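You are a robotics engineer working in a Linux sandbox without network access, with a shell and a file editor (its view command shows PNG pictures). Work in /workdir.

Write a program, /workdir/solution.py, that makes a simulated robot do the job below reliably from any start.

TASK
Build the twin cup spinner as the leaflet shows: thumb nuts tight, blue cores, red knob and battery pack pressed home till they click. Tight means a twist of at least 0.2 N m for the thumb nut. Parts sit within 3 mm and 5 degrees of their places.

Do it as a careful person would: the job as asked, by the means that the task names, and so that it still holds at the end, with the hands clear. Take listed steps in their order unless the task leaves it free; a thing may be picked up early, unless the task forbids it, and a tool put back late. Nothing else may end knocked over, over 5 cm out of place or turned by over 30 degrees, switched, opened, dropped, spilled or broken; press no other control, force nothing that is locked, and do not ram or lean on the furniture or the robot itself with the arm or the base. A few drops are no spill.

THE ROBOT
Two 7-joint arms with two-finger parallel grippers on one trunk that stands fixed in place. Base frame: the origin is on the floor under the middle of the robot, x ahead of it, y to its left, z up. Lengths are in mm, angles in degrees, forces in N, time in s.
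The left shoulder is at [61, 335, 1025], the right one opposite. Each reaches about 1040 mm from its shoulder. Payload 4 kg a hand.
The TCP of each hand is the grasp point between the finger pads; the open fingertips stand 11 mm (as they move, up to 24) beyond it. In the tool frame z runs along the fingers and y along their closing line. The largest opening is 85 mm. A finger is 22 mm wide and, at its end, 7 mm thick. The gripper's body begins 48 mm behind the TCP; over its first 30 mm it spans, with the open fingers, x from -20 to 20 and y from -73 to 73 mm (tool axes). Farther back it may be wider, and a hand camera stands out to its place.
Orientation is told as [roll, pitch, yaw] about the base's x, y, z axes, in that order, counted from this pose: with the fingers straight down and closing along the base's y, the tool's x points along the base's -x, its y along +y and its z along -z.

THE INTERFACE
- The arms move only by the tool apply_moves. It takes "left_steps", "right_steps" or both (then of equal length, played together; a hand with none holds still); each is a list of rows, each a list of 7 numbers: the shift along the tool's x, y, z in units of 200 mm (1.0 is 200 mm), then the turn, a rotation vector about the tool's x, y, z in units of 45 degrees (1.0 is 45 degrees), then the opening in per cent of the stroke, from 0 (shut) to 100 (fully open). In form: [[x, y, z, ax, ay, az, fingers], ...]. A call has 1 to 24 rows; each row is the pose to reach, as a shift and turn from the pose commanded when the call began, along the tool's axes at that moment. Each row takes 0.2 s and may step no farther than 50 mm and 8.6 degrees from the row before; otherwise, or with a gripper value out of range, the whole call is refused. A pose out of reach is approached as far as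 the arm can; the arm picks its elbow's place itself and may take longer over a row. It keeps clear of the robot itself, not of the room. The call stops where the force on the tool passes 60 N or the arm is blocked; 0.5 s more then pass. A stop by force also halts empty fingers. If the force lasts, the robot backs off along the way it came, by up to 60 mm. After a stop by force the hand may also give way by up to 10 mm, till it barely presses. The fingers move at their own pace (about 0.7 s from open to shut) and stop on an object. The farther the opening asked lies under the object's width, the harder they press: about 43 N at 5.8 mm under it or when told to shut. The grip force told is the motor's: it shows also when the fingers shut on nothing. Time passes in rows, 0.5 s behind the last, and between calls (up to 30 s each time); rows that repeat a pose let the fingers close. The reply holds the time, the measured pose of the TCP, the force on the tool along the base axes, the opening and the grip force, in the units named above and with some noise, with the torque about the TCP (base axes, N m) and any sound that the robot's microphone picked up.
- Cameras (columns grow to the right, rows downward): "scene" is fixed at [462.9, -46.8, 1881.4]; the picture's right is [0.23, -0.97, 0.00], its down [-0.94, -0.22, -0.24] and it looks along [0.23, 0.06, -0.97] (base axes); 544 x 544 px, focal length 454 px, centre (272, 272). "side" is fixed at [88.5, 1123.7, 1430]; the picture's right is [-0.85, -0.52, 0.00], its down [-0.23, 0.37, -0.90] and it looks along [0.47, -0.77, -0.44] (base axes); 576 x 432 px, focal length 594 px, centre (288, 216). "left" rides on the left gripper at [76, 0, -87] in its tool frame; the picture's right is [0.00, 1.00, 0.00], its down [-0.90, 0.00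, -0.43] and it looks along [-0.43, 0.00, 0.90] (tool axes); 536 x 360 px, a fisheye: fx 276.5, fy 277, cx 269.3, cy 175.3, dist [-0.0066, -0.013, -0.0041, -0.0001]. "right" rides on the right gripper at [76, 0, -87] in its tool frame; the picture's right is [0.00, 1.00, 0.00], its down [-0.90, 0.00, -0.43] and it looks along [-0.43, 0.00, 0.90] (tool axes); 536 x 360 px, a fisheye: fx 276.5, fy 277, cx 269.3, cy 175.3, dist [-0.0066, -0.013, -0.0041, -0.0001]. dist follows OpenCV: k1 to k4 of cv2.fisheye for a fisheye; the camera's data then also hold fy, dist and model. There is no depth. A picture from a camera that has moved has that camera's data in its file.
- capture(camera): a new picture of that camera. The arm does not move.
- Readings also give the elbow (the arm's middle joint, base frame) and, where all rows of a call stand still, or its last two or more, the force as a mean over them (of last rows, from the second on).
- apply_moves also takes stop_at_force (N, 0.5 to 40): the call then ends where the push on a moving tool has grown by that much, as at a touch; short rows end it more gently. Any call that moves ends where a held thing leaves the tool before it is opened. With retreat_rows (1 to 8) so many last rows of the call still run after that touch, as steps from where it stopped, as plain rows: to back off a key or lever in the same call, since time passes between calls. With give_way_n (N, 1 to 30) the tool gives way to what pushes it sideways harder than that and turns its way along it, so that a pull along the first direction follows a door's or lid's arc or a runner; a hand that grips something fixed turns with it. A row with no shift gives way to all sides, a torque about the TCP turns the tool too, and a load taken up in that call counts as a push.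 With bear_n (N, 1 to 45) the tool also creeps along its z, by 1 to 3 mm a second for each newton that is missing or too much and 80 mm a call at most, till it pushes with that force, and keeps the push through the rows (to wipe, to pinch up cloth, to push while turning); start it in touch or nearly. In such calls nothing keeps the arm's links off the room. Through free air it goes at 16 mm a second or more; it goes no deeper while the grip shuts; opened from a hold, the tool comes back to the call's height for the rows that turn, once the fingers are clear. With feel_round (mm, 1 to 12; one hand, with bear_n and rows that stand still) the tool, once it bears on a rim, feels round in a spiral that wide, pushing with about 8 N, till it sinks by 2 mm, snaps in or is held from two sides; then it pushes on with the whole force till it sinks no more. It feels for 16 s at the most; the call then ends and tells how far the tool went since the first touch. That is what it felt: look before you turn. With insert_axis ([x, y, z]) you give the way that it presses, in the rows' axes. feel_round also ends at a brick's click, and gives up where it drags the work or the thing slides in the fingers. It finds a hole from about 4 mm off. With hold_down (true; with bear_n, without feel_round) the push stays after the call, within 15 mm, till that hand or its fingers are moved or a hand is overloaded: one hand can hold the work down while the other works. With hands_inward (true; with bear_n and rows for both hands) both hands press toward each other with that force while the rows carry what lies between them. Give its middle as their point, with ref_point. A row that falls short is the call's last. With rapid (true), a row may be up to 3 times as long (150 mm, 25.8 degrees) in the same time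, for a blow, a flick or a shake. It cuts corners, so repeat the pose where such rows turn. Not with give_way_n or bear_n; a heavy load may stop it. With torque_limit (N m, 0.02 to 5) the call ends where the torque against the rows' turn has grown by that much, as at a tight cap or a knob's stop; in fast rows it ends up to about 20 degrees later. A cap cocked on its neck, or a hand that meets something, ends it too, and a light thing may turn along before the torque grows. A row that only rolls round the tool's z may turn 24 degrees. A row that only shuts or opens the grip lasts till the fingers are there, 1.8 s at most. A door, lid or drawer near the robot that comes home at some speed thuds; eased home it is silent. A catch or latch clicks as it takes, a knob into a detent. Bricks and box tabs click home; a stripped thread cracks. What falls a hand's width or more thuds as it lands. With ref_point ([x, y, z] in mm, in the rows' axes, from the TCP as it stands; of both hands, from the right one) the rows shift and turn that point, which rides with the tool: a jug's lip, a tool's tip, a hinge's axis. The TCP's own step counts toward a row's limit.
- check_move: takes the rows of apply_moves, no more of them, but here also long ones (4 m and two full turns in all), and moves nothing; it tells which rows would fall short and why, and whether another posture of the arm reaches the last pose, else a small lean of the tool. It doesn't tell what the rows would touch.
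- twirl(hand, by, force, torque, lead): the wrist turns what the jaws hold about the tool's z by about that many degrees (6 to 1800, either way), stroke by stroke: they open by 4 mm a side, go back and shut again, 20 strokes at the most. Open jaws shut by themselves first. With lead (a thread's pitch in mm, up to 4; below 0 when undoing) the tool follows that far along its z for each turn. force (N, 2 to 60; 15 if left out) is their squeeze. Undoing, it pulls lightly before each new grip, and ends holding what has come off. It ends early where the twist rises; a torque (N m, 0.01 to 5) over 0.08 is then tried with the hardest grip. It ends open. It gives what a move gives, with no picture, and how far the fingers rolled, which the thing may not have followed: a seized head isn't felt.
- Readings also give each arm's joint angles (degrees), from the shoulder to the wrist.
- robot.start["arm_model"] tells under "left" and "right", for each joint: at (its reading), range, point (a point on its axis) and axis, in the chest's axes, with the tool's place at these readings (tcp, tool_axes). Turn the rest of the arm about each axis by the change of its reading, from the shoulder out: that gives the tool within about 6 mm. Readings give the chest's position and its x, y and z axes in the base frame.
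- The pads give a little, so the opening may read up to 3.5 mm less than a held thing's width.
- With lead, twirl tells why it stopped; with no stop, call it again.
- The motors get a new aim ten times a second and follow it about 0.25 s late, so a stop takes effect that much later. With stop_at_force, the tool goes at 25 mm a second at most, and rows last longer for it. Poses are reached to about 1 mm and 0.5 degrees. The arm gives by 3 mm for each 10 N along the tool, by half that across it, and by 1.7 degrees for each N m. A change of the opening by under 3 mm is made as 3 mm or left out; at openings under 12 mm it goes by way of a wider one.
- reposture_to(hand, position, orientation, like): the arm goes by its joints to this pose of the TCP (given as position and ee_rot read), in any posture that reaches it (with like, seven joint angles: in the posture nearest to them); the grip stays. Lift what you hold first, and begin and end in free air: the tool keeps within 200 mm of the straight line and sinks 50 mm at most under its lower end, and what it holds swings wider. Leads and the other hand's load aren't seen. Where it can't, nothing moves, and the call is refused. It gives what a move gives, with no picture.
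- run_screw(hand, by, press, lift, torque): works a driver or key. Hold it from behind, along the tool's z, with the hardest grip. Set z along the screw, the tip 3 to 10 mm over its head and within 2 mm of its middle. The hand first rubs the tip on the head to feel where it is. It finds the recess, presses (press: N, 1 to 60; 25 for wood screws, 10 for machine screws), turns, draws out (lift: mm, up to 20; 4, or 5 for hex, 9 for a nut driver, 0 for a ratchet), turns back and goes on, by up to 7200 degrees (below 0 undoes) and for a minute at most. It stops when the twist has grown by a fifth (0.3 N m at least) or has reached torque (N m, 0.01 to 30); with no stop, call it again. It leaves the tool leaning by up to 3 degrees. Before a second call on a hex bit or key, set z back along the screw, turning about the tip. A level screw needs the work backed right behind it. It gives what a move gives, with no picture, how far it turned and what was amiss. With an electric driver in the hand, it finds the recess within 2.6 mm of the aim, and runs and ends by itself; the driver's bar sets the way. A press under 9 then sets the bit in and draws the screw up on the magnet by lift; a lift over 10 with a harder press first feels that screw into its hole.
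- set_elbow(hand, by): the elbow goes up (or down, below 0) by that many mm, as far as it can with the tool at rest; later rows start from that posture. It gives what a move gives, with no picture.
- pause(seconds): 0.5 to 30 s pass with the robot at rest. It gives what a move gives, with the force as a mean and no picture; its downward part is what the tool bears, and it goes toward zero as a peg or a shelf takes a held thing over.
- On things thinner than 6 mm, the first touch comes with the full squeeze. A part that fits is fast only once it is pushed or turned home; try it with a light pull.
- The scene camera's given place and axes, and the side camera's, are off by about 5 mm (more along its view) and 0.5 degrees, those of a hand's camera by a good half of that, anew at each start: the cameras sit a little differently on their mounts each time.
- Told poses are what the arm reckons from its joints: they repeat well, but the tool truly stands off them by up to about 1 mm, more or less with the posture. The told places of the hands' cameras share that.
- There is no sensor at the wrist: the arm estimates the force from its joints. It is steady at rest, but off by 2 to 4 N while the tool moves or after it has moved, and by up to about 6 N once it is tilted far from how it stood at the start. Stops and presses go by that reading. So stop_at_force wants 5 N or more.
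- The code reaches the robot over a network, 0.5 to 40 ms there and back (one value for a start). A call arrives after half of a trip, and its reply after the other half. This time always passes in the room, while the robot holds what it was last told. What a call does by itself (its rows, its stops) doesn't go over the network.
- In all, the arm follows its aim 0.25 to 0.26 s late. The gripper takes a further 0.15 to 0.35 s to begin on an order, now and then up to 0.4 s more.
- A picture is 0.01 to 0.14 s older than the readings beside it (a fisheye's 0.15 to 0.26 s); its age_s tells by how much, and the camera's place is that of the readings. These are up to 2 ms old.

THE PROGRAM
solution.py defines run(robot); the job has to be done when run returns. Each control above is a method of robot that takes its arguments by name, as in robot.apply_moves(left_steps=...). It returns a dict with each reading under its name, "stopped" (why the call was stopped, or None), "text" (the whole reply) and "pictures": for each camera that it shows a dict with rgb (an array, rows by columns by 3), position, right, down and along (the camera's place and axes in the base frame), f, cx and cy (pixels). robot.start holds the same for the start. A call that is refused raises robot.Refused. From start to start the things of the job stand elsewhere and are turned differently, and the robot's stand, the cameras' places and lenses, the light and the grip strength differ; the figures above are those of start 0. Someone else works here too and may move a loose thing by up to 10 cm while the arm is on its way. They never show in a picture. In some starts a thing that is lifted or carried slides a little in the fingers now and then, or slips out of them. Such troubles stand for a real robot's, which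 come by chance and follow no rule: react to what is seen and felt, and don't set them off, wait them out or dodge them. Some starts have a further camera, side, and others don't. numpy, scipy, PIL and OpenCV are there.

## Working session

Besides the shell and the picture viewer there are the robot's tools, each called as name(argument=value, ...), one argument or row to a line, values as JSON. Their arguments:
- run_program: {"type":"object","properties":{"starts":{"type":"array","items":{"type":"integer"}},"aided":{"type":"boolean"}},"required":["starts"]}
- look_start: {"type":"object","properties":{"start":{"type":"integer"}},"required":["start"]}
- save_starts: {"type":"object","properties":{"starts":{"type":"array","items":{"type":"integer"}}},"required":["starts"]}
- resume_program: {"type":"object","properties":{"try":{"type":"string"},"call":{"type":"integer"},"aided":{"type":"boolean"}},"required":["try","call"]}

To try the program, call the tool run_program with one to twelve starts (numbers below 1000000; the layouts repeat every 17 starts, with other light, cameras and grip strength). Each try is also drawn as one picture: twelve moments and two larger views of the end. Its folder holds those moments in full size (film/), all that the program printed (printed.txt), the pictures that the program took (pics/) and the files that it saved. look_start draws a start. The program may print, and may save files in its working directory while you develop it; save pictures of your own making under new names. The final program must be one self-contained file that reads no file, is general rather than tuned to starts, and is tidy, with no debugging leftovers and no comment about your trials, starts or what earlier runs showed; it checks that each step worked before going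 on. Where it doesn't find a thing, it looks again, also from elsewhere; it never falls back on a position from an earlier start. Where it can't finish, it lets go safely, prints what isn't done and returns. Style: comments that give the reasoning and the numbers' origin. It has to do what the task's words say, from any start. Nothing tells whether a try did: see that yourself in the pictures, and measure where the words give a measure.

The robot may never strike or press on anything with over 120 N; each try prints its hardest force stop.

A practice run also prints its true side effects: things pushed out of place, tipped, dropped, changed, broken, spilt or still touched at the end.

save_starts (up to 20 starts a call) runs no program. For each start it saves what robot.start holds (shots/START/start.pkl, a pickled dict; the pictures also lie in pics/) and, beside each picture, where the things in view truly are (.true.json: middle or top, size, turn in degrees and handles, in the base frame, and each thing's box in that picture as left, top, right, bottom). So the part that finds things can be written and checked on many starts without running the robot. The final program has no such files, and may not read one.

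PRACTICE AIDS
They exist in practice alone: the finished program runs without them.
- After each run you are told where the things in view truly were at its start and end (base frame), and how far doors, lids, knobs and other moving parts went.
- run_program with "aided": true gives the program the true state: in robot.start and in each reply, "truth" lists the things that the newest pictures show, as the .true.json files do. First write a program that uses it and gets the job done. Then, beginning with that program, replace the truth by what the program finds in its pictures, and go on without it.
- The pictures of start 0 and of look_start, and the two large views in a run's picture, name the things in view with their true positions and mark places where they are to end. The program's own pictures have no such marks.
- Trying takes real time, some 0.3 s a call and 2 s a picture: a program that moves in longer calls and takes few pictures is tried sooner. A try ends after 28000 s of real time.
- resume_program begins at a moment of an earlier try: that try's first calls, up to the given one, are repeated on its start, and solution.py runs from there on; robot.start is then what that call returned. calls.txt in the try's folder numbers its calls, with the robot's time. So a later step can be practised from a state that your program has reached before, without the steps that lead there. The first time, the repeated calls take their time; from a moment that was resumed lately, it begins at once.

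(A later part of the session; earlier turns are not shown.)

```bash
cd /workdir && cat src/d_finding.py
```

```text
# ---------------------------------------------------------------- finding parts

WORK_DEPTH = 910.0  # Beyond this x no hand gets down to the table; the leaflet stands there.
CHANCE = np.random.default_rng(0)
UPRIGHT, ON_BACK, ON_FRONT, ON_LEFT, ON_RIGHT, UPSIDE_DOWN = (
    turn(v) for v in (0 * X, -90 * Y, 90 * Y, -90 * X, 90 * X, 180 * X))


class Look:
    """What tells a kind of part: its colours, the ways it can lie (the usual one first), how high the tray's
    cradles hold it, a mark that shows which way round it is, and the turns that leave its outline much the same."""

    def __init__(self, colours, count, rests, cradle=0.0, mark=None, flips=()):
        self.colours, self.count, self.rests, self.cradle, self.mark = colours.split(), count, rests, cradle, mark
        self.flips = [pose(pivot, turn(vector)) @ pose(np.negative(pivot)) for pivot, vector in flips]


# Large parts of clear colour come first: once found, they explain pixels that could pass for the others.
LOOKS = {
    "core": Look("blue", 2, [UPRIGHT, ON_BACK, ON_FRONT], 15.5, flips=[((-30, 0, 0), 180 * Z)]),
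    "pan": Look("pink", 2, [UPRIGHT, UPSIDE_DOWN, ON_LEFT]),
    "guard": Look("purple", 1, [UPRIGHT, ON_BACK]),
    "block": Look("teal", 2, [UPRIGHT, ON_BACK]),
    "motor": Look("teal", 1, [UPRIGHT, ON_FRONT, ON_LEFT, ON_RIGHT], 0, ("gold", blocks(([-54, -15, 37], [-43, 15, 67]))),
                  [((0, 0, 0), angle * Z) for angle in (90, 180, 270)]),
    "arbor": Look("white", 2, [UPRIGHT], 11.5, ("gold", blocks(([79, -11, -11], [87, 11, 11]))), [((0, 0, 0), 180 * Z)]),
    "gear": Look("gold", 2, [UPRIGHT, ON_BACK, ON_FRONT], 16.2, flips=[((5, 0, 0), 180 * Z)]),
    "bar": Look("black", 2, [UPRIGHT, ON_BACK], 10.0),
    "battery": Look("black grey orange", 1, [UPRIGHT, ON_BACK, ON_LEFT, UPSIDE_DOWN], 0,
                    ("orange", blocks(([15, -24, 30], [16.5, 24, 40]), ([-16.5, -24, 30], [-15, 24, 40]))),
                    [((0, 0, 19.8), vector) for vector in (180 * X, 90 * Y, -90 * Y)]),
    "knob": Look("red", 1, [UPRIGHT, ON_BACK]),
    "nut": Look("gold", 4, [UPRIGHT, ON_BACK, UPSIDE_DOWN]),
}


class Rays:
    """Sample rays through the pixels of a colour (worth more than 0) and through those around them (less)."""

    def __init__(self, kind, views, known, near, reach, count=900):
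        look, rows = LOOKS[kind], []
        front = next(body.place[0] for body in known if body.kind == "table")
        # Parts lie on or near the trays, which are 260 mm wide.
        sides = [body.place[1] + reach for body in known if body.kind == "tray" for reach in (-260, 260)]
        solid = [body for body in known if body.kind in LOOKS or body.kind in ("plate", "base")]
        for view in views:
            own = view.coloured(*look.colours)
            mark = view.coloured(look.mark[0]) if look.mark else np.zeros_like(own)
            # The pixels of another part may lie in front of this one, so they count less than bare ground.
            bare = view.coloured("table", "wood")
            close = cv2.dilate(own.astype(np.uint8), np.ones((19, 19))) > 0
            step = 1 if kind in ("nut", "knob") else 2
            row, column = np.array(np.nonzero(close[::step, ::step])) * step
            pixels = np.stack([column, row], 1)
            ends = view.on_level(pixels, TABLE_TOP - 10)
            rays = unit(ends - view.place)
            keep = view.inside(pixels) & (rays[:, 2] < -0.45) & (ends[:, 0] < WORK_DEPTH + 60)
            keep &= (view.on_level(pixels, TABLE_TOP)[:, 0] > front) & (ends[:, 1] > min(sides)) & (ends[:, 1] < max(sides))
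            keep &= np.linalg.norm(np.cross(rays, near - view.place), axis=1) < reach
            keep[keep] = ~view.covered(ends[keep], solid, 1.5)
            if view.hand is not None:
                keep[keep] = ~view.covered(ends[keep], [view.hand], 2.5)
            worth = np.where(own, 1.0, np.where(bare, -1.0, -0.4))[row, column]
            rows.append(np.column_stack([np.tile(view.place, (len(ends), 1)), ends, worth, mark[row, column]])[keep])
        rows = np.vstack(rows)
        marks = rows[rows[:, 7] > 0]
        self.marks = marks[CHANCE.permutation(len(marks))[:80]]
        self.mark_worth = 3.0 * len(marks) / max(len(self.marks), 1)
        # Rays of the colour itself are the rarer ones and tell more, so up to half of the sample goes to them.
        parts = [part.copy() for part in (rows[rows[:, 6] > 0], rows[rows[:, 6] <= 0])]
        for part in parts:
            part[:, 6] *= max(len(part) / (count // 2), 1)
        self.rows = np.vstack([part[CHANCE.permutation(len(part))[:count // 2]] for part in parts])
        self.kind = kind

    def score(self, axes, places, stride=1):
        def hits(shape, rows, grow=0.0):
            eyes, ends = (np.matmul(rows[None, :, k:k + 3] - places[:, None], axes).reshape(-1, 3) for k in (0, 3))
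            return shape.hides(eyes, ends, grow).reshape(len(places), -1)

        # The colour has to end where the part does: what spills over its outline belongs to something larger.
        rows = self.rows[::stride]
        inner, own = hits(SHAPES[self.kind], rows), rows[:, 6] > 0
        spill = hits(SHAPES[self.kind], rows[own], 6.0) & ~inner[:, own]
        total = (inner @ rows[:, 6] - 0.5 * spill @ rows[own, 6]) * stride
        if len(self.marks):
            total += hits(LOOKS[self.kind].mark[1], self.marks).sum(1) * self.mark_worth
        return total


def guesses(rays, near, reach, rests, loose, perches):
    """The poses that cover most of a part's colour, best first, by random trials and their refinement.

    A part that is not loose stands level; a loose one may also lean on something. It lies on the table,
    on a tray, in a cradle, or at one of the heights in perches.
    """
    kind = rays.kind
    model = Body(kind, SHAPES[kind], np.eye(4))
    seeds = rays.rows[rays.rows[:, 6] > 0]
    if len(seeds) < 20:
        return []
    count, lines, brood = 500 + 300 * len(rests), 8, 16
    rest = np.array(rests)[CHANCE.integers(len(rests), size=count)]
    axes = turn(np.outer(CHANCE.uniform(0, 360, count), Z)) @ rest
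    floors = [0.0, TRAY_THICKNESS, TRAY_THICKNESS + LOOKS[kind].cradle] + list(perches)
    heights = TABLE_TOP + CHANCE.choice(floors, count) + np.abs(rest[:, 2]) @ (model.high - model.middle)
    seeds = seeds[CHANCE.integers(len(seeds), size=count)]
    centres = seeds[:, :3] + (seeds[:, 3:6] - seeds[:, :3]) * ((heights - seeds[:, 2]) / (seeds[:, 5] - seeds[:, 2]))[:, None]

    def rated(axes, centres, stride=1):
        far = (np.linalg.norm((centres - near)[:, :2], axis=1) > reach) | (centres[:, 0] > WORK_DEPTH)
        return rays.score(axes, centres - axes @ model.middle, stride) - 1e6 * far

    # No spot gets more than half of the lines of search, lest one patch of colour take them all.
    scores, best = rated(axes, centres, 3), []
    for n in np.argsort(-scores):
        if len(best) < lines and sum(length(centres[n] - centres[k]) < 1.5 * model.radius for k in best) < lines // 2:
            best.append(n)
    best = (best * lines)[:lines]
    axes, centres = axes[best], centres[best]
    for size in np.geomspace(0.3 * model.radius + 2, 0.7, 12):
        wobble = CHANCE.normal(size=(lines, brood, 6)) * size * CHANCE.choice([0.15, 1], (lines, brood, 6))
        wobble[:, 0] = 0
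        wobble *= [1, 1, 0.3, 0.7 * loose, 0.7 * loose, 1]
        new_axes = turn(np.degrees(wobble[..., 3:].reshape(-1, 3)) / model.radius) @ np.repeat(axes, brood, 0)
        new_centres = (centres[:, None] + wobble[..., :3]).reshape(-1, 3)
        scores = rated(new_axes, new_centres)
        best = scores.reshape(lines, brood).argmax(1) + brood * np.arange(lines)
        axes, centres, scores = new_axes[best], new_centres[best], scores[best]
    return [(scores[n], model.at(pose(centres[n] - axes[n] @ model.middle, axes[n])))
            for n in np.argsort(-scores) if scores[n] > 0]


def edge_hits(body, views, others):
    return np.concatenate([Outline(view, body, others, 1.5).hits() for view in views])


def joint_support(bodies, views, others):
    """How well the views bear bodies out: the share of their visible edges that they show."""
    hits = np.concatenate([edge_hits(body, views, others) for body in bodies])
    return hits.sum() / (len(hits) + 8)


def support(body, views, others):
    return joint_support([body], views, others)


def colour_share(view, part, others):
    """How much of what the view should show of a part, its rim aside, is of the part's colour."""
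    pixels = np.mgrid[:view.size[0]:3, :view.size[1]:3].reshape(2, -1).T
    pixels = pixels[view.inside(pixels)]
    points = view.place + view.rays(pixels) * length(part.centre - view.place)
    keep = view.covered(2 * points - view.place, [part], -1.5)
    keep[keep] = ~view.covered(points[keep], [view.hand] + [body for body in others if body is not part])
    return view.coloured(*LOOKS[part.kind].colours)[pixels[keep, 1], pixels[keep, 0]].sum() / (keep.sum() + 1)


def shows(view, part, others):
    """Whether a close view bears a part out: by its edges or, where teeth or shade spoil those, by its colour too."""
    proof = support(part, [view], others)
    return proof > 0.48 or proof > 0.28 and colour_share(view, part, others) > 0.6


def evidence(body, views, others, par=0.45):
    """Ranks poses of one part: an edge that shows counts for a pose, one that fails to counts against it."""
    return (edge_hits(body, views, others) - par).sum()


def refine(bodies, views, others, sigma, spans=(), reaches=(3, 2, 1.5)):
    """Fits bodies that move as one to the views, first by a search over each of the spans.

    Shifts and turns are about the first body's centre, in level axes with x along its longest side.
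    """
    first = bodies[0]
    frame = pose(first.centre, yaw=bearing(first.frame[:3, (first.high - first.low).argmax()]))
    freedom = Freedom(sigma, bodies, [frame] * len(bodies))
    pairs = [(view, body) for view in views for body in bodies]
    for span in spans:
        search(pairs, freedom, span, others + bodies)
    fit(pairs, [freedom], others + bodies, reaches)


def levelled(body):
    """The body with its steepest axis set upright."""
    axes = body.frame[:3, :3]
    axis = np.abs(axes[2]).argmax()
    up = axes[:, axis] * np.sign(axes[2, axis])
    level = turn(unit(np.cross(up, Z)) * angle_between(up, Z)) @ axes
    return body.at(pose(body.centre - level @ body.middle, level))


def ground(points, known):
    """The height of the table, tray or plate under each point."""
    height = np.full(len(points), TABLE_TOP)
    for body in known:
        if body.kind in ("tray", "plate"):
            local = carry(inverse(body.frame), points)
            height[(np.abs(local[:, :2]) < body.high[:2]).all(1)] = body.place[2]
    return height


def lowered(body, known):
    """The body moved up or down till it just touches the ground."""
    skin = body.skin
    return body.at(shifted(body.frame, Z * (ground(skin, known) - skin[:, 2]).max()))


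def ways_to_lie(body, known):
    """The poses near the body's in which it can be at rest: level, on its cradle, or leaning on a board's edge."""
    level = lowered(levelled(body), known)
    ways = [level]
    if LOOKS[body.kind].cradle:
        ways.append(level.at(shifted(level.frame, Z * LOOKS[body.kind].cradle)))
    for board in (b for b in known if b.kind in ("tray", "plate")):
        local = carry(inverse(board.frame), body.centre)[:2]
        beyond = np.abs(local) - board.high[:2]
        if -3 < beyond.max() < body.radius:
            outward = board.frame[:3, beyond.argmax()] * np.sign(local[beyond.argmax()])
            for angle in (8, 16, 28, 42):
                axes = turn(np.cross(Z, outward) * angle) @ level.frame[:3, :3]
                ways.append(lowered(body.at(pose(body.centre - axes @ body.middle, axes)), known))
    return ways


def slid(body, views, known):
    """A long part moved along itself to where most of its cross edges show; its long edges fit anywhere."""
    axis, shifts = body.frame[:3, (body.high - body.low).argmax()], spread(-70, 70, 0.7)
    score = np.zeros(len(shifts))
    for view in views:
        outline = Outline(view, body, known, 1)
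        if len(outline.points):
            slope = view.slope(outline.world(), outline.normals)
            cross = np.abs(unit(slope) @ axis) > 0.4
            pixels = view.project(outline.world()[cross, None] + shifts[:, None] * axis)
            step = 0.7 * outline.normals[cross, None]
            if cross.any():
                one, other = view.read(view.channels, pixels + step), view.read(view.channels, pixels - step)
                change = np.linalg.norm(one - other, axis=2) / (25 + (one + other)[..., 0] / 2)
                score += (change / (change + 0.15) * view.inside(pixels)).sum(0)
    return body.at(shifted(body.frame, axis * shifts[score.argmax()]))


def settle(body, views, known):
    """A loose part fitted in the best of the ways that it can lie, or freely if none of them will do."""
    slide = [5 + body.radius / 10, 0, 0, 0, 0, 0]
    options = []
    for way in ways_to_lie(body, known):
        lean = 0 if np.abs(way.frame[2, :3]).max() > 0.9999 else 4
        refine([way], views, known, [8, 8, 0.3, lean, lean, 5], [[6, 6, 0, 0, 0, min(200 / body.radius, 4)], slide])
        if body.kind in ("arbor", "bar"):
            way = slid(way, views, known)
            refine([way], views, known, [2, 2, 0.3, lean, lean, 1])
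        # A fit with more freedom always matches a little better, so it has to win by a margin.
        options.append((evidence(way, views, known, 0.48 if lean else 0.45), way))
    best = max(options, key=lambda pair: pair[0])
    if support(best[1], views, known) < 0.6:
        free = body.at(body.frame)
        refine([free], views, known, [5, 5, 4, 8, 8, 5], [slide], (4, 3, 2, 1.5))
        best = max(best, (evidence(free, views, known, 0.6), free), key=lambda pair: pair[0])
    return best[1]


def find(kind, views, known, near=(700, 0, TABLE_TOP), reach=700, anyhow=False):
    """The likeliest part of a kind that the known bodies don't account for; None if the views show none."""
    look, near = LOOKS[kind], np.array(near, float)
    rests = look.rests if anyhow or kind == "battery" else [UPRIGHT]
    loose = anyhow or kind in ("nut", "knob", "battery", "motor", "pan")
    perches = PLATE_THICKNESS + np.array([0, 20, 45, 70]) if anyhow else ()  # It may have fallen on the work.
    decoys = []
    for attempt in range(4):
        rays = Rays(kind, views, known + decoys, near, reach + length(np.ptp(SHAPES[kind].corners, axis=0)) / 2)
        options, found, tried = guesses(rays, near, reach, rests, loose, perches), [], []
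        for score, guess in options:
            if len(tried) < 3 and score > 0.4 * options[0][0] and not any(alike(guess, other) for other in tried):
                best_views = facing(views, guess, known)
                body = settle(guess, best_views, known)
                tried += [guess]
                if not any(alike(body, other) for _, other in found):
                    for way in [body] + [settle(body.at(body.frame @ flip), best_views, known) for flip in look.flips]:
                        # True parts show over 0.6 of their edges, and mere patches of their colour under 0.45.
                        if support(way, best_views, known) > 0.5:
                            colour = max(rays.score(way.frame[None, :3, :3], way.place[None])[0], 0)
                            found.append((evidence(way, best_views, known) * colour, way))
        if found or not tried:
            return max(found, key=lambda pair: pair[0])[1] if found else None
        # The first miss may be bad luck in the trials; after that, what was tried is set aside.
        decoys += tried if attempt else []
    return None


def facing(views, body, others=(), most=3):
    """The few views that show a body best: near, not at the picture's rim, and not hidden."""
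    points = body.skin[::len(body.shape.skin) // 30 + 1]
    solid = [other for other in others if other is not body and other.kind in LOOKS]

    def worth(view):
        toward = body.centre - view.place
        seen = view.inside(view.project(points))
        seen[seen] = ~view.covered(points[seen], solid + [view.hand])
        return seen.mean() / length(toward) * np.clip(unit(toward) @ view.frame[:3, 2] - 0.4, 0.0, 0.5)

    worths = np.array([worth(view) for view in views])
    return [views[n] for n in np.argsort(-worths)[:most] if worths[n] >= 0.3 * worths.max()]


def alike(body, other):
    """Whether two poses of a kind fill about the same space in the same way."""
    apart = turn_vector(inverse(body.frame) @ other.frame)
    if body.kind in ROUND:
        apart = angle_between(body.frame[:3, ROUND[body.kind]], other.frame[:3, ROUND[body.kind]])
    elif body.kind in TWOFOLD:
        apart = min(length(apart), length(turn_vector(inverse(body.frame) @ other.frame @ pose(yaw=180))))
    return length(apart) < 12 and length(body.centre - other.centre) < 8


def find_table(views):
    """The table as a body, its origin on the front edge: there the top's colour gives way to the floor's."""
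    xs = spread(400, 580, 2)
    grid = np.stack(np.meshgrid(xs, spread(-500, 500, 10), [TABLE_TOP]), -1)[:, :, 0]
    votes = np.zeros(len(xs))
    for view in views:
        pixels = view.project(grid)
        seen = view.inside(pixels)
        if view.hand is not None:
            seen &= ~view.covered(grid.reshape(-1, 3), [view.hand], 3).reshape(seen.shape)
        light = view.read(view.channels, pixels)[..., 0] * view.read(np.float32(view.coloured("table")), pixels)
        votes[3:-3] += ((light[:, 6:] - light[:, :-6]) * (seen[:, 6:] & seen[:, :-6])).sum(0)
    return Body("table", blocks(([0, -900, -40], [700, 900, 0])), pose([xs[votes.argmax()], 0, TABLE_TOP]))


def find_boards(kind, count, views, table):
    """Plates or trays: in a plan of the table, the rectangles that are most of their colour inside and least outside."""
    colour, top = ("white", PLATE_THICKNESS) if kind == "plate" else ("wood", TRAY_THICKNESS)
    cell, steps = 4.0, np.arange(-190, 191)
    grid = np.stack(np.meshgrid(700 + cell * steps, cell * steps, [TABLE_TOP + top]), -1)[:, :, 0]
    within = (grid[..., 0] > table.place[0]) & (grid[..., 0] < WORK_DEPTH + 40) & (np.abs(grid[..., 1]) < 650)
    votes, looks = np.zeros((2, *within.shape), np.float32)
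    for view in views:
        pixels = view.project(grid)
        seen = within & view.inside(pixels) & (unit(grid - view.place)[..., 2] < -0.6)
        if view.hand is not None:
            seen[seen] = ~view.covered(grid[seen], [view.hand], 3)
        other = view.coloured("table", "wood" if kind == "plate" else "table")
        votes += seen * view.read(np.float32(view.coloured(colour)) - other, pixels)
        looks += seen
    plan, boards = votes / (looks + np.float32(0.5)), []
    size = np.rint(SHAPES[kind].corners.max(0)[:2] / cell).astype(int) * 2 + 1
    for _ in range(count):
        options = []
        for yaw in np.arange(-90, 90, 1.5):
            warp = cv2.getRotationMatrix2D((190, 190), yaw, 1)
            turned = cv2.warpAffine(plan, warp, plan.shape)
            inner, outer = (cv2.boxFilter(turned, -1, tuple(size + rim), normalize=False) for rim in (0, 8))
            _, score, _, spot = cv2.minMaxLoc(2 * inner - outer)
            options.append((score, yaw, *(cv2.invertAffineTransform(warp) @ [*spot, 1] - 190) * cell))
        _, yaw, x, y = max(options)
        boards.append(Body(kind, SHAPES[kind], pose([700 + x, y, TABLE_TOP + top], yaw=yaw)))
        plan[(np.abs(carry(inverse(boards[-1].frame), grid)[..., :2]) < boards[-1].high[:2]).all(-1)] = -0.5
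        refine(boards[-1:], views, [], [5, 5, 0, 0, 0, 2], [[5, 5, 0, 0, 0, 1.5]])
    return boards


def find_work(work, views, table):
    """Moves the plate and all on it to where the views show them.

    The plate's outline fits either way round; what stands on it tells which.
    """
    plate, options = find_boards("plate", 1, views, table)[0], []
    for frame in (plate.frame, plate.frame @ pose(yaw=180), work[0].frame):
        trial = [body.at(frame @ inverse(work[0].frame) @ body.frame) for body in work]
        near = facing(views, trial[0], most=6)
        refine(trial, near, [], [5, 5, 0, 0, 0, 3], [[4, 4, 0, 0, 0, 1.5]])
        options.append((joint_support(trial[1:], near, trial), trial))
    proof, best = max(options, key=lambda pair: pair[0])
    if proof < 0.4:
        raise Trouble("the base is not to be seen")
    for body, moved in zip(work, best):
        body.frame = moved.frame


def find_clutter(views, known):
    """Points of the table that hold something else than parts of the job, or that no view shows to be bare."""
    grid = np.stack(np.meshgrid(spread(480, 960, 8), spread(-640, 640, 8), [TABLE_TOP + 1]), -1).reshape(-1, 3)
    grid = grid[ground(grid, known) == TABLE_TOP]
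    solid = [body for body in known if body.kind not in ("table", "wall")]
    bare, looks = np.zeros((2, len(grid)))
    for view in views:
        pixels = view.project(grid)
        seen = view.inside(pixels) & (unit(grid - view.place)[:, 2] < -0.5)
        seen[seen] = ~view.covered(grid[seen], solid + [view.hand], 2)
        bare += seen * view.read(np.float32(view.coloured("table")), pixels[None])[0]
        looks += seen
    # Deep shadow along a board's edge is no clutter.
    edge = np.any([ground(grid + 14 * way, known) > TABLE_TOP for way in (X, -X, Y, -Y)], axis=0)
    return grid[(bare < 0.4 * looks + 0.1) & ~edge]


def seat_on_pads(views):
    """A first fit of a hand camera's place on its mount, by where the open pads show."""
    mount = Freedom([2.5, 2.5, 2.5, 0.3, 0.3, 0.3], views, [view.frame for view in views])
    pairs = [(view, Body("fingers", pad_edges(WIDEST), view.hand.frame)) for view in views]
    search(pairs, mount, [7, 7, 6, 0, 0, 0], [])
    fit(pairs, [mount], [])


def calibrate(cameras, groups, known):
    """Fits each hand camera's seat on its mount, with the hand's own pads and groups of bodies on the table.

    The pads fix the camera's place in the tool, and the things seen from several places fix its axes.
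    """
    pairs, freedoms = [], []
    for views in cameras:
        mount = Freedom([2.5, 2.5, 2.5, 0.3, 0.3, 0.3], views, [view.frame for view in views])
        errors = [inverse(view.told) @ view.frame for view in views]
        mount.total = np.concatenate([errors[0][:3, 3], turn_vector(errors[0])])
        freedoms.append(mount)
        for view in views:
            # The arm's own error moves hand and camera together, differently in each posture.
            pads = Body("fingers", pad_edges(WIDEST), view.hand.frame)
            freedoms.append(Freedom([0.6, 0.6, 0.6, 0.1, 0.1, 0.12], [view, pads], [pads.frame] * 2))
            pairs += [(view, body) for body in [pads] + sum(groups, [])]
    for group in groups:
        freedoms.append(Freedom([5, 5, 0, 0, 0, 3], group, [pose(group[0].centre)] * len(group)))
    fit(pairs, freedoms, known, (5, 4, 3, 2, 2, 1.5))
    mounts = [pose(f.total[:3], turn(f.total[3:])) for f in freedoms if f.sigma[0] == 2.5]
    return mounts
```

```bash
cd /workdir && cat src/e_arms.py src/f_grips.py
```

```text
# ---------------------------------------------------------------- the arms

UPPER_ARM, FOREARM, HAND = 420.8, 314.4, 309.0  # from robot.start["arm_model"]
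LONGEST_REACH = 718.0  # Shoulder to wrist; the stretched arm measures 735, but follows badly near that.
FINGERS_DOWN = np.diag([1.0, -1.0, -1.0])  # with the camera on the far side, where the wrist's roll is centred
FAST, BRISK = 45.0, 14.0  # mm a row: above everything, and down among the parts
TURN_PER_ROW = 7.8


def tool_axes(roll, lean=(0, 0, 0)):
    """The tool's axes with its camera at the bearing roll, then leant by a level turn vector."""
    return turn(lean) @ turn(Z * roll) @ FINGERS_DOWN


def lean_and_roll(frame):
    lean = unit(np.cross(-Z, frame[:3, 2])) * angle_between(-Z, frame[:3, 2])
    return lean, bearing(turn(-lean) @ frame[:3, 0])


def backed(frames, by):
    """Tool poses drawn back along their fingers."""
    return frames @ pose(-by * Z)


def bridged(poses):
    """The poses with more between them wherever a step is too long for a row."""
    out = poses[:1]
    for start, end in zip(poses, poses[1:]):
        step = inverse(start) @ end
        count = int(length(step[:3, 3]) / (FAST + 3)) + 1
        out += [start @ pose(step[:3, 3] * t, turn(turn_vector(step) * t)) for t in np.arange(1, count + 1) / count]
    return out


class Arm:
    """One arm: its readings, its reach, its camera and what it holds."""

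    def __init__(self, robot, name):
        self.robot, self.name = robot, name
        self.side = 1 if name == "left" else -1
        self.shoulder = np.add(robot.start["chest position"], [61, 335 * self.side, 0.3])
        self.perch = pose([440, 400 * self.side, 1175], FINGERS_DOWN)  # where it waits
        self.mount, self.cast = np.eye(4), np.zeros(2)
        self.opening = WIDEST
        self.load = self.load_pose = None  # the held part, and its pose in the tool as last seen
        self.taken_at = self.taken_width = self.taken_pose = None  # the tool's pose, its opening and that pose, as taken
        self.heard_click = False
        self.read(robot.start)

    def read(self, reply):
        axes = Rotation.from_euler("xyz", reply[self.name + "_ee_rot"], degrees=True).as_matrix()
        self.frame = pose(reply[self.name + "_position"], axes @ np.diag([-1.0, 1.0, -1.0]))
        self.width = float(np.clip(reply[self.name + "_gripper_width"], 0, WIDEST))
        self.force = np.array(reply[self.name + "_wrist_force"])
        self.reply = reply
        self.heard_click |= any(sound in str(reply.get("heard")) for sound in ("snap", "click"))
        if self.load:
            self.load.frame = self.frame @ self.load_pose
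        return reply

    @property
    def place(self):
        return self.frame[:3, 3]

    def note_load(self, frame, lasting=True):
        self.load.frame, self.load_pose = frame, inverse(self.frame) @ frame
        if lasting:
            self.taken_pose = self.load_pose

    def hand(self, whole=False):
        return Body("hand", hand_shape(round(self.width), whole), self.frame)

    def posture(self, frames):
        """For tool poses, with the elbow up: the wrist's distance from the shoulder, its bend and its roll."""
        x, z = frames[..., :3, 0], frames[..., :3, 2]
        span = frames[..., :3, 3] - HAND * z - self.shoulder
        far, along = np.linalg.norm(span, axis=-1, keepdims=True), unit(span)
        cosine = np.clip((far ** 2 + FOREARM ** 2 - UPPER_ARM ** 2) / (2 * far * FOREARM), -1, 1)
        forearm = along * cosine - unit(Z - along * along[..., 2:]) * np.sqrt(1 - cosine ** 2)
        hinge = unit(np.cross(forearm, z))
        bend = np.degrees(np.arccos(np.clip((forearm * z).sum(-1), -1, 1)))
        return far[..., 0], bend, np.degrees(np.arctan2((x * hinge).sum(-1), (x * np.cross(z, hinge)).sum(-1)))

    def effort(self, frames, slack=0.0):
        """How awkward tool poses are, about 1 for each thing that is. Out of the joints' ranges it is infinite."""
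        far, bend, roll = self.posture(frames)
        lean = np.degrees(np.arccos(np.clip(-frames[..., 2, 2], -1, 1)))
        fine = (far < LONGEST_REACH + slack) & (far > 330) & (bend > 18) & (bend < 110) & (np.abs(roll) < 150)
        # This far across, the hand still passes 50 mm clear of the other one on its perch.
        fine &= backed(frames, HAND)[..., 1, 3] * self.side > -200
        cost = (lean / 30) ** 2 + (roll / 140) ** 4 + (np.maximum(far - 695, 0) / 25) ** 2
        return np.where(fine & (lean < 52), cost + (np.maximum(35 - bend, 0) / 12) ** 2, np.inf)

    def way(self, *stops, pace=FAST):
        """Rows from here through the stops. The wrist rolls the way round that keeps it off its end stops."""
        poses, start = [], self.frame
        for stop in stops:
            ends = []
            for frame in (start, stop):
                lean, roll = lean_and_roll(frame)
                centred = bearing(frame[:3, 3] - HAND * frame[:3, 2] - self.shoulder) + self.posture(frame)[2]
                ends.append(np.concatenate([frame[:3, 3], lean, [centred + wrapped(roll - centred)]]))
            change = ends[1] - ends[0]
            count = int(max(length(change[:3]) / pace, length(change[3:]) / TURN_PER_ROW)) + 1
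            # The arm cuts corners unless it is given a row's time to catch up.
            poses += poses[-1:] + [pose(at[:3], tool_axes(at[6], at[3:6]))
                                   for at in np.linspace(ends[0], ends[1], count + 1)[1:]]
            start = stop
        return poses

    def within_reach(self, frame):
        """The tool pose, drawn level toward the shoulder as far as the wrist needs."""
        span = frame[:3, 3] - HAND * frame[:3, 2] - self.shoulder
        most = np.sqrt((LONGEST_REACH + 7) ** 2 - span[2] ** 2)
        return shifted(frame, -unit(span * [1, 1, 0]) * max(length(span[:2]) - most, 0))

    def rows(self, poses):
        steps = [inverse(self.frame) @ frame for frame in poses]
        share = float(np.clip(100 * self.opening / WIDEST, 0, 100))
        return [[*(step[:3, 3] / 200).tolist(), *(turn_vector(step) / 45).tolist(), share] for step in steps]

    def move(self, *stops, pace=FAST, rest=0):
        poses = self.way(*stops, pace=pace)
        drive({self: poses + poses[-1:] * rest})

    def feel(self, poses, force):
        """Moves through the poses till the push has grown by the force; tells whether it has."""
        return any(play({self: poses[first:first + 24]}, stop_at_force=force) for first in range(0, len(poses), 24))

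    def grip(self, opening):
        self.opening = opening
        play({self: [self.frame]})

    def look(self):
        return View(self.robot.capture(camera=self.name)["pictures"][self.name], self.mount, self.hand(), self.cast)


def play(ways, **options):
    """One call with a list of poses for each arm. Tells why it was stopped, if it was."""
    robot = next(iter(ways)).robot
    reply = robot.apply_moves(**{arm.name + "_steps": arm.rows(poses) for arm, poses in ways.items()}, **options)
    for arm in ways:
        arm.read(reply)
    return reply["stopped"]


def drive(ways):
    """Plays each arm's list of poses, all at once; an arm that is through first waits at its end."""
    count = max(len(poses) for poses in ways.values())
    for first in range(0, count, 24):
        parts = {arm: (poses + poses[-1:] * count)[first:min(first + 24, count)] for arm, poses in ways.items()}
        stopped = play(parts)
        if stopped:
            raise Trouble(f"a move was stopped: {stopped}")
        for arm, poses in parts.items():
            miss = inverse(arm.frame) @ poses[-1]
            if length(miss[:3, 3]) > 5 or length(turn_vector(miss)) > 3:
                raise Trouble(f"the {arm.name} arm fell short of a pose")


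# ---------------------------------------------------------------- choosing a grip

# Where a part can be pinched: a point midway between the pads, the closing line (None: any line across the part's
# round axis), the width there, how far the fingertips go past the point, and a cost for being second best.
PINCHES = {
    "pan": [((0, 0, 13), Y, 55.6, 6, 0), ((49, 0, 13), X, 2.5, 6, 2.5), ((-49, 0, 13), X, 2.5, 6, 2.5),
            ((0, 26.5, 13), unit(Y - 0.057 * Z), 2.5, 6, 2), ((0, -26.5, 13), unit(Y + 0.057 * Z), 2.5, 6, 2)],
    "block": [((0, 0, 45), X, 13.8, 9, 0)],
    "arbor": [((13.5, 0, 0), None, 15.8, 6, 0), ((-42, 0, 0), None, 15.8, 6, 0.3)],
    "bar": [((0, 0, 3.85), X, 13.9, 6, 0)],
    "nut": [((0, 0, 9), None, 25.3, 5.5, 0)],
    "gear": [((8.5, 0, 0), None, 62.5, 6, 0), ((22.5, 0, 0), None, 25.9, 6, 0.5)],
    "core": [((-28, 0, 0), None, 55.9, 7, 0)],
    "battery": [((0, 0, 21), Y, 47.6, 6, 0), ((0, 0, 21), X, 31.8, 6, 0.2), ((0, 0, 20), Z, 39.6, 5, 1)],
    "motor": [((0, 0, 56), Y, 41.6, 8, 0), ((0, 0, 65), X, 41.6, 7, 1.5)],
    "knob": [((0, 0, 8), None, 24.6, 5, 0)],
    "guard": [((0, 0, 97.5), X, 13.4, 6, 0)],
    "stud": [((0, 0, STUD_TOP - 14), None, 5.8, 9, 0), ((0, 0, STUD_TOP - 6), None, 5.8, 5, 2)],
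}
STANDOFF = 35.0  # The fingers come in along their length from this far back.


@functools.lru_cache(maxsize=None)
def grips(kind):
    """Every way to hold a kind of part: the tool's poses in the part's axes, the widths and the costs."""
    frames, widths, costs = [], [], []
    for centre, closing, width, past, cost in PINCHES[kind]:
        if closing is None:
            axis = np.eye(3)[ROUND[kind]]
            lines, step = [turn(axis * angle) @ np.roll(axis, 1) for angle in range(0, 360, 10)], 10
        else:
            axis, lines, step = unit(np.cross(closing, np.roll(np.rint(closing), 1))), [closing, -closing], 5
        for line in lines:
            for along in turn(np.outer(range(0, 360, step), line)) @ axis:
                axes = np.stack([np.cross(line, along), line, along], 1)
                for shallower in (0, 2, 4):
                    frames.append(pose(centre + along * (past - shallower - tip_reach(width)), axes))
                    widths.append(width)
                    costs.append(cost + 0.3 * shallower)
    return np.array(frames), np.array(widths), np.array(costs)


def twins(kind, frame):
    """The poses in which a part is the same as in this one."""
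    if kind in ROUND:
        return [frame @ pose(axes=turn(np.eye(3)[ROUND[kind]] * angle)) for angle in range(0, 360, 10)]
    return [frame, frame @ pose(yaw=180)] if kind in TWOFOLD else [frame]


def lowest(body):
    return body.corners[:, 2].min()


def highest(body):
    return body.corners[:, 2].max()


class Room:
    """Tells how much room the hand has among some bodies."""

    PLENTY = 7.0

    def __init__(self, bodies):
        self.bodies, self.memory = bodies, {}
        self.cloud = np.vstack([np.zeros((0, 3))] + [body.skin for body in bodies
                                                     if body.kind not in ("table", "wall", "tray", "plate")])

    def around(self, frame, opening):
        key = (np.rint(frame * 50).astype(int).tobytes(), round(opening))
        if key not in self.memory:
            # The hand's corners find flat faces, and the bodies' skins find edges and pins.
            hand = Body("hand", hand_shape(round(opening), True), frame)
            corners = hand.corners
            self.memory[key] = min([hand.gap(self.cloud, self.PLENTY)]
                                   + [body.gap(corners, self.PLENTY) for body in self.bodies])
        return self.memory[key]

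    def opening(self, frames, width, gaps):
        """The cost for lack of room at these poses, and the opening that shares the room best with the part."""
        best = (-np.inf, 0)
        for gap in gaps:
            opening = float(np.clip(width + 2 * gap, 13, WIDEST))
            room = min(self.around(frame, opening) for frame in frames)
            best = max(best, (min(room, gap, self.around(frames[0], width)), opening))
            if room >= gap or room < -4:
                break
        return (max(gaps[0] - best[0], 0) / 4) ** 2 + 1 / best[0] if best[0] > 0.7 else np.inf, best[1]


class Plan:
    """How a part gets to a goal: by which arm and grip, with what openings to take it and to let it go."""

    def __init__(self, cost, arm, grip, width, goal, take_opening, release_opening):
        self.cost, self.arm, self.grip, self.width, self.goal = cost, arm, grip, width, goal
        self.take_opening, self.release_opening = take_opening, release_opening


def plan_carry(part, goals, arms, others, ceiling, lead_in=np.zeros(3), most_lean=52, camera_side=np.zeros(3)):
    """The cheapest way to take a part and set it at one of the goals; None if there is none.

    The part comes to its goal from lead_in away, with the tool leaning by most_lean at the most and,
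    if it can be, with the camera toward camera_side.
    """
    frames, widths, costs = grips(part.kind)
    keep = (part.frame @ frames)[:, 2, 2] < -0.6
    frames, widths, costs = frames[keep], widths[keep], costs[keep]
    goals = np.array(goals)
    takes, sets = part.frame @ frames, goals[:, None] @ frames
    rises = [pose(Z * (ceiling - lowest(part))), pose(lead_in * [1, 1, 0] + Z * (ceiling - lowest(part.at(goals[0]))))]
    totals = []
    for arm in arms:
        total = costs + arm.effort(takes) + 1.5 * arm.effort(sets) - sets[..., :3, 0] @ camera_side
        total += np.abs(arm.posture(takes)[2] - arm.posture(sets)[2]) / 200
        total += np.abs(arm.posture(takes)[2] - arm.posture(arm.frame)[2]) / 300
        fine = np.isfinite(arm.effort(rises[0] @ takes, 7) + arm.effort(rises[1] @ sets, 7))
        totals.append(np.where(fine & (-sets[..., 2, 2] >= np.cos(np.radians(most_lean))), total, np.inf))
    totals, room, itself, best = np.array(totals), Room(others), Room([part]), None
    for index in np.argsort(totals, axis=None):
        arm, goal, n = np.unravel_index(index, totals.shape)
        cost = totals[arm, goal, n]
        if cost >= (best.cost if best else np.inf) or len(room.memory) > 1500:
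            break
        cramped, take_opening = room.opening([takes[n], backed(takes[n], STANDOFF)], widths[n], (7, 5, 3.5, 2.5))
        if cost + cramped >= (best.cost if best else np.inf) or itself.around(takes[n], take_opening) < 0.7:
            continue
        cost += cramped
        cramped, release_opening = room.opening([sets[goal, n], shifted(sets[goal, n], lead_in)], widths[n], (4, 2.5))
        if cost + cramped < (best.cost if best else np.inf):
            best = Plan(cost + cramped, arms[arm], frames[n], widths[n], goals[goal], take_opening, release_opening)
    return best
```

```bash
cd /workdir && cat src/g_bench.py src/h_base.py
```

```text
# ---------------------------------------------------------------- the bench: what lies where, and getting about

# The hand camera is set at 25 degrees to the fingers, so with this lean it looks straight down.
LOOKING_DOWN = tool_axes(0, -25 * Y)
SURVEY = {"left": (450, 270, 90), "right": (-400, -225, -50)}


class Bench:
    """The arms and all that is known to lie on the table."""

    def __init__(self, robot):
        self.robot = robot
        self.arms = self.left, self.right = Arm(robot, "left"), Arm(robot, "right")
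        self.scenery, self.loose = [], []
        self.work = [Body(kind, SHAPES[kind], np.eye(4)) for kind in ("plate", "base")]  # and the parts fitted so far
        self.doubted = []  # loose parts that have already given a false alarm
        self.clutter = np.zeros((0, 3))
        self.calibrated = False

    @property
    def known(self):
        return self.scenery + self.work + self.loose

    def others(self, *parts):
        return [body for body in self.known if body not in parts]

    @property
    def base(self):
        return self.work[0].frame

    def set_base(self, frame):
        """Sets the work flat on the table at the frame's place and bearing."""
        change = pose([*frame[:2, 3], TABLE_TOP + PLATE_THICKNESS], yaw=bearing(frame[:3, 0])) @ inverse(self.base)
        for body in self.work:
            body.frame = change @ body.frame

    def ceiling(self):
        """The height above which the way is free: 14 mm over the guard, the tallest part, or whatever is taller."""
        held = [arm.load for arm in self.arms]
        return 14 + max([TABLE_TOP + 113] + [highest(body) for body in self.work + self.loose if body not in held])

    def raised(self, arm, frame):
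        """The tool pose, lifted as far as it takes to bring the hand and its load above the ceiling."""
        low = lowest(Body("hand", hand_shape(round(min(arm.width, arm.opening)), True), frame))
        if arm.load:
            low = min(low, lowest(arm.load.at(frame @ arm.load_pose)))
        return shifted(frame, Z * max(self.ceiling() - low, 0))

    def rise(self, arm):
        if self.raised(arm, arm.frame)[2, 3] > arm.place[2] + 2:
            arm.move(self.raised(arm, arm.frame), pace=25)

    def travel(self, arm, goal, beside=False):
        """Goes to the ceiling over the goal. The other arm makes way first, unless this one is to work beside it."""
        other = self.left if arm is self.right else self.right
        if not (beside or other.load):
            self.park(other)
        self.rise(arm)
        poses = [arm.within_reach(self.raised(arm, frame)) for frame in arm.way(self.raised(arm, goal))]
        drive({arm: bridged([arm.frame] + poses + poses[-1:])[1:]})

    def park(self, arm):
        if length(arm.place - arm.perch[:3, 3]) > 30:
            self.travel(arm, arm.perch, beside=True)

    def take_posture(self):
        """Elbows up, which keeps them off the walls, and wrists in the middle of their roll."""
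        for arm in self.arms:
            arm.read(self.robot.reposture_to(hand=arm.name, position=arm.perch[:3, 3].tolist(),
                                             orientation=[0, 0, 179.9], like=[0, 20, 0, 90, 0, 70, 0]))

    def picture_table(self, offset):
        """Views of the whole table from both hands, a list for each, with the colour casts taken out."""
        cameras = []
        for arm in self.arms:
            arm.opening, sideways, views = WIDEST, SURVEY[arm.name], []
            for x, y in [(710, y) for y in sideways] + [(560, y) for y in sideways[::-1]]:
                self.travel(arm, pose(np.add([x, y, 920], offset), LOOKING_DOWN))
                views.append(arm.look())
            arm.cast = np.median(np.vstack([view.table_hues() for view in views]), axis=0) - TABLE_TINT
            for view in views:
                view.cast = arm.cast
            cameras.append(views)
        return cameras

    def survey(self, offset):
        """Finds the table, the trays and the base, and forgets the loose parts that have moved. Returns the views."""
        cameras = self.picture_table(offset)
        views = sum(cameras, [])
        for camera in () if self.calibrated else cameras:
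            seat_on_pads(camera)
        table = find_table(views)
        trays = find_boards("tray", 2, views, table)
        find_work(self.work, views, table)
        mounts = calibrate(cameras, [self.work] + [[tray] for tray in trays], [table] + trays + self.work)
        if not self.calibrated:
            self.left.mount, self.right.mount = mounts
            self.calibrated = True
        # A wall may stand at the table's end, which is some 345 mm from a tray's middle.
        walls = [Body("wall", blocks(([0, 0, 0], [1200, 500 * side, 2000])),
                      pose([0, side * (max(side * tray.place[1] for tray in trays) + 335), 0])) for side in (-1, 1)]
        cradles = [self.moved_along(body, trays) for body in self.scenery if body.kind == "cradle"]
        self.scenery = [table] + trays + walls + cradles
        self.loose = [part for part in self.loose if self.still_there(part, views)]
        return views

    def find_loose(self, wanted, views, anyhow):
        """Looks for the wanted kinds of part, with anyhow however they lie. Tells whether all are now known."""
        for kind in LOOKS:
            for _ in range(wanted.count(kind) - sum(part.kind == kind for part in self.loose)):
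                part = find(kind, views, self.known)
                if anyhow and (part is None or support(part, facing(views, part, self.known), self.known) < 0.7):
                    part = find(kind, views, self.known, anyhow=True) or part
                if part:
                    part.views = facing(views, part, self.known)
                    self.loose.append(part)
                    self.note_cradle(part)
        self.clutter = find_clutter(views, self.known)
        return len(self.loose) >= len(wanted)

    def moved_along(self, cradle, trays):
        """The cradle, moved as its tray has been since the last survey."""
        old = min((body for body in self.scenery if body.kind == "tray"), key=lambda tray: length(tray.place - cradle.place))
        new = min(trays, key=lambda tray: length(tray.place - old.place))
        return cradle.at(nearest_twin("tray", new.frame, old.frame) @ inverse(old.frame) @ cradle.frame)

    def still_there(self, part, views):
        part.views = facing(views, part, self.known)
        lean = 0 if is_level(part) else 2
        refine([part], part.views, self.others(part), [2, 2, 0.3, lean, lean, 2])
        return support(part, part.views, self.known) > 0.62

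    def note_cradle(self, part):
        above = lowest(part) - ground(part.centre[None], self.known)[0]
        if part.kind in CRADLES and abs(above - LOOKS[part.kind].cradle) < 3:
            self.scenery = [body for body in self.scenery if body.kind != "cradle" or body.gap(part.skin) > 1]
            self.scenery.append(Body("cradle", CRADLES[part.kind], part.frame))

    def review(self, part, views):
        """Fits a loose part to fresh close views. Older ones help to tell how it lies."""
        others = self.others(part)
        seen = settle(part, views + part.views[:2], others) if len(views) == 1 else part.at(part.frame)
        lean = 0 if is_level(seen) else 2
        refine([seen], views, others, [4, 4, 0.3, lean, lean, 3], [[4, 4, 0, 0, 0, 1]])
        if not shows(views[-1], seen, others):
            raise Trouble(f"the {part.kind} is not where it was seen")
        part.frame = seen.frame

    def check_neighbours(self, part, view):
        """A part that has left its place nearby may now stand in the hand's way."""
        for other in self.loose:
            if other is not part and other not in self.doubted and other.gap(part.skin, 150) < 150:
                hits = edge_hits(other, [view], self.known)
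                if len(hits) > 30 and hits.mean() < 0.3 and colour_share(view, other, self.known) < 0.3:
                    self.doubted.append(other)
                    raise Trouble(f"the {other.kind} is not where it was seen")

    def sight_work(self, view, plays=()):
        """Fits the work to a view; plays are the freedoms that some of its parts have on their own.

        The work's height and tilt are left a little free to take up the arm's own error in this posture.
        """
        self.set_base(self.base)
        whole = Freedom([5, 5, 0.8, 0.12, 0.12, 2], self.work, [self.base] * len(self.work))
        pairs = [(view, body) for body in self.work]
        search(pairs, whole, [5, 5, 0, 0, 0, 1.5], self.known)
        fit(pairs, [whole], self.known, (3, 2))
        for play in plays:
            search([(view, part) for part, _ in play.members], play, [2 * play.sigma[0], 0, 0, 0, 0, 0], self.known)
        fit(pairs, [whole, *plays], self.known, (2, 1.5))
        if joint_support(self.work, [view], self.known) < 0.42:
            raise Trouble("the base is not where it was seen")

    def sight_load(self, arm, view):
        """Fits the held part to a view. It can slide and swing between the pads, and hardly move across them.

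        Mostly it is where it was taken, and a slip has to show clearly before it is believed; above all one
        along the line of sight, which changes nothing in the picture but the part's size.
        """
        pads, others, options = arm.frame @ pose(Z * (tip_reach(arm.width) - 10)), self.others(arm.load), []
        sideways, _, ahead = arm.frame[:3, :3].T @ (pads[:3, 3] - view.place)
        line_of_sight = pads @ pose(axes=turn(Y * np.degrees(np.arctan2(sideways, ahead))))
        for frame, slide, sink, swing, par in ((line_of_sight, 1, 0.3, 0.6, 0.45), (pads, 0.5, 6, 3, 0.55),
                                               (pads, 4, 4, 5, 0.63), (pads, 12, 12, 15, 0.66)):
            part = arm.load.at(arm.frame @ arm.taken_pose)
            slip = Freedom([slide, 0.3, sink, 0.4, swing, 0.5], [part], [frame])
            search([(view, part)], slip, [slide, 0, sink, 0, swing, 0], others)
            fit([(view, part)], [slip], others)
            options.append((evidence(part, [view], others, par), frame is pads, part))
        _, slipped, part = max(options, key=lambda option: option[0])
        if not shows(view, part, others):
            raise Trouble(f"the {part.kind} is not seen in the hand")
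        arm.note_load(part.frame, slipped)

    def close_in(self, arm, goal):
        """The last stretch to a grip, slowly and ready to stop."""
        touched = arm.feel(arm.way(goal, pace=6), 10)
        if length(arm.place - goal[:3, 3]) > 3.5:
            raise Trouble("the fingers met something on their way in")
        if touched:
            arm.move(backed(arm.frame, 1.5))

    def take(self, part, plan, locate):
        """Takes hold of the part, which locate fits to fresh views on the way.

        Returns False if the part lies so much otherwise than thought that it needs a new plan.
        """
        arm, thought = plan.arm, part.at(part.frame)
        arm.opening = WIDEST
        self.travel(arm, backed(part.frame @ plan.grip, STANDOFF))
        views = [arm.look()]
        locate(part, views)
        self.check_neighbours(part, views[0])
        part.frame = nearest_twin(part.kind, part.frame, thought.frame)
        if length(part.centre - thought.centre) > 5 or length(turn_vector(inverse(part.frame) @ thought.frame)) > 8:
            part.views = views + part.views[:1]
            return False
        arm.opening = plan.take_opening
        arm.move(backed(part.frame @ plan.grip, STANDOFF), pace=BRISK, rest=1)
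        locate(part, views + [arm.look()])
        self.close_in(arm, part.frame @ plan.grip)
        arm.grip(0)
        if not plan.width - 4 < arm.width < plan.width + 2:
            raise Trouble(f"the fingers closed on {arm.width:.0f} mm, which is not the {part.kind}")
        # The pads centre the part between them; along them it sits as the hand came to stand.
        short = carry(inverse(arm.frame), (part.frame @ plan.grip)[:3, 3]) * [1, 0, 1]
        arm.load, arm.taken_at, arm.taken_width = part, arm.frame, arm.width
        arm.note_load(arm.frame @ pose(short) @ inverse(plan.grip))
        return True

    def lift(self, arm):
        """Eases the load off what it lies on, so that neither is dragged along by a quick start."""
        arm.move(shifted(arm.frame, 15 * Z), pace=5)

    def let_go(self, arm, opening):
        """Opens the fingers a little and draws them out along their length."""
        arm.load = None
        arm.grip(opening)
        arm.move(backed(arm.frame, STANDOFF), pace=10)

    def set_down(self, arm, goal, opening):
        """Stands the held part down at goal, by touch."""
        part = arm.load
        self.travel(arm, goal @ inverse(arm.load_pose))
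        self.sight_load(arm, arm.look())
        tool = nearest_twin(part.kind, goal, part.frame) @ inverse(arm.load_pose)
        arm.move(shifted(tool, 25 * Z), pace=BRISK)
        arm.feel(arm.way(shifted(tool, 4 * Z), pace=6) + [shifted(tool, z * Z) for z in spread(-3, 3, 1)[::-1]], 6)
        self.let_go(arm, opening)
        part.frame, part.views = lowered(part, self.known).frame if LOOKS[part.kind].cradle == 0 else part.frame, []


def is_level(body):
    return np.abs(body.frame[2, :3]).max() > 0.9999


def nearest_twin(kind, frame, like):
    """Among the poses that a part can't tell from frame, the one turned least from like."""
    if kind in ROUND:
        old, new = like[:3, ROUND[kind]], frame[:3, ROUND[kind]]
        return pose(frame[:3, 3], turn(unit(np.cross(old, new)) * angle_between(old, new)) @ like[:3, :3])
    return min(twins(kind, frame), key=lambda twin: length(turn_vector(inverse(twin) @ like)))


# ---------------------------------------------------------------- drawing the base within reach

def surroundings(bench):
    return np.vstack([body.skin for body in bench.scenery + bench.loose if body.kind not in ("table", "wall")])


def home_of_base(bench):
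    """Where both arms can stand upright over the work: at the table's edge, its motor end toward the right tray."""
    x, points = bench.scenery[0].place[0] + 102, surroundings(bench)
    spots = [pose([x, y, TABLE_TOP + PLATE_THICKNESS], yaw=-90) for y in spread(-160, 200, 3)]
    return max(spots, key=lambda spot: bench.work[0].at(spot).gap(points, 20) - 0.05 * abs(spot[1, 3] - 15))


def base_path(bench, goal):
    """Poses from the base's place to goal. It slides, on a curve if need be, and is lifted only over what is in the way."""
    start, points = bench.base, surroundings(bench)
    shift, yaw = goal[:3, 3] - start[:3, 3], wrapped(bearing(goal[:3, 0]) - bearing(start[:3, 0]))
    shares = spread(0, 1, 1 / (3 + max(length(shift) / 8, abs(yaw) / 3)))
    shares = (shares + (1 - np.cos(np.pi * shares)) / 2) / 2
    least, options = min(3, *(bench.work[0].at(end).gap(points) - 0.5 for end in (start, goal))), []
    for lift, bow in itertools.product((0, 13, 28, 45), (0, 15, -15, 30, -30, 50, -50)):
        path = [pose(start[:3, 3] + shift * t + Y * bow * np.sin(np.pi * t) + Z * lift,
                     yaw=bearing(start[:3, 0]) + yaw * t) for t in shares]
        heights = spread(-lift, 0, 3)[:-1]
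        path = [shifted(path[0], z * Z) for z in heights] + path + [shifted(path[-1], z * Z) for z in heights[::-1]]
        options.append((min(bench.work[0].at(frame).gap(points, 4) for frame in path), path))
        if options[-1][0] >= least:
            break
    return max(options, key=lambda option: option[0])[1]


def plan_base_grips(bench, path):
    """A grip for each hand, on two studs across the base or on their nuts, that lasts along the path."""
    samples = np.array(path[::4] + path[-1:])
    room, options = Room(bench.known), {}
    for arm, x, y in itertools.product(bench.arms, BLOCK_X, (-STUD_Y, STUD_Y)):
        nuts = [body for body in bench.work if body.kind == "nut" and length(carry(bench.base, [x, y, BAR_TOP]) - body.place) < 9]
        frames, widths, costs = grips("nut" if nuts else "stud")
        frames = pose([x, y, BAR_TOP if nuts else 0]) @ frames
        keep = frames[:, 2, 2] < -0.7
        frames, costs = frames[keep], costs[keep] + arm.effort(samples[:, None] @ frames[keep]).max(0)
        for end in (path[0], path[-1]):
            costs += 0.2 * arm.effort(pose(70 * Z) @ end @ frames, 7)
        clear = Room([body for body in room.bodies if body not in nuts and body.kind != "base"])
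        options[arm, x, y] = list(itertools.islice(
            ((costs[n], frames[n], widths[0]) for n in np.argsort(costs)[:150:3]
             if np.isfinite(costs[n]) and clear.around(bench.base @ frames[n], widths[0] + 20) > 1.5), 14))
    pairs = [(left[0] + right[0], left, right)
             for x, y in itertools.product(BLOCK_X, (-STUD_Y, STUD_Y))
             for left in options[bench.left, x, y] for right in options[bench.right, sum(BLOCK_X) - x, -y]]
    for _, (_, left, left_width), (_, right, right_width) in sorted(pairs, key=lambda pair: pair[0]):
        apart = backed(samples @ left, HAND)[:, 1, 3] - backed(samples @ right, HAND)[:, 1, 3]
        hands = [Body("hand", hand_shape(45, True), frame) for frame in (left, right)]
        if apart.min() > 130 and hands[0].gap(hands[1].skin, 40) > 35:
            return {bench.left: (left, left_width), bench.right: (right, right_width)}
    return None


def base_astray(bench):
    """How far the base is off its home; up to 1 it is as good as there."""
    off = inverse(home_of_base(bench)) @ bench.base
    return max(abs(off[0, 3]) / 12, abs(off[1, 3]) / 7, abs(bearing(off[:3, 0])) / 4)


def bring_base(bench):
    """Slides the base to its home with both hands, in more than one go if the wrists can't follow all the way."""
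    for _ in range(5):
        if base_astray(bench) < 1:
            return
        home = home_of_base(bench)
        whole = base_path(bench, home)
        for share in (1, 0.7, 0.45, 0.25):
            stop = whole[int(share * (len(whole) - 1))]
            path = whole if share == 1 else base_path(bench, shifted(stop, Z * (home[2, 3] - stop[2, 3])))
            holds = plan_base_grips(bench, path)
            if holds:
                break
        else:
            raise Trouble("the hands can't get hold of the base")
        for arm, (grip, width) in holds.items():
            arm.opening = WIDEST
            bench.travel(arm, backed(bench.base @ grip, STANDOFF), beside=arm is bench.right)
            bench.sight_work(arm.look())
            arm.opening = width + 20
            arm.move(backed(bench.base @ grip, STANDOFF), pace=BRISK)
            bench.close_in(arm, bench.base @ grip)
        for arm in holds:
            arm.opening = 0
        drive({arm: [arm.frame] for arm in holds})
        if any(abs(arm.width + 1 - width) > 3.5 for arm, (_, width) in holds.items()):
            raise Trouble("a hand missed the base")
        drive({arm: [frame @ inverse(path[0]) @ arm.frame for frame in path] for arm in holds})
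        bench.set_base(path[-1] @ inverse(path[0]) @ bench.base)
        for arm, (_, width) in holds.items():
            arm.opening = width + 20
        drive({arm: [arm.frame] for arm in holds})
        drive({arm: arm.way(backed(arm.frame, STANDOFF), pace=10) for arm in holds})
        for arm in holds:
            bench.rise(arm)
            arm.opening = WIDEST
        bench.travel(bench.left, pose(home[:3, 3] + [-30, 0, 165], LOOKING_DOWN))
        bench.sight_work(bench.left.look())
    raise Trouble("the base won't come to its place")
```

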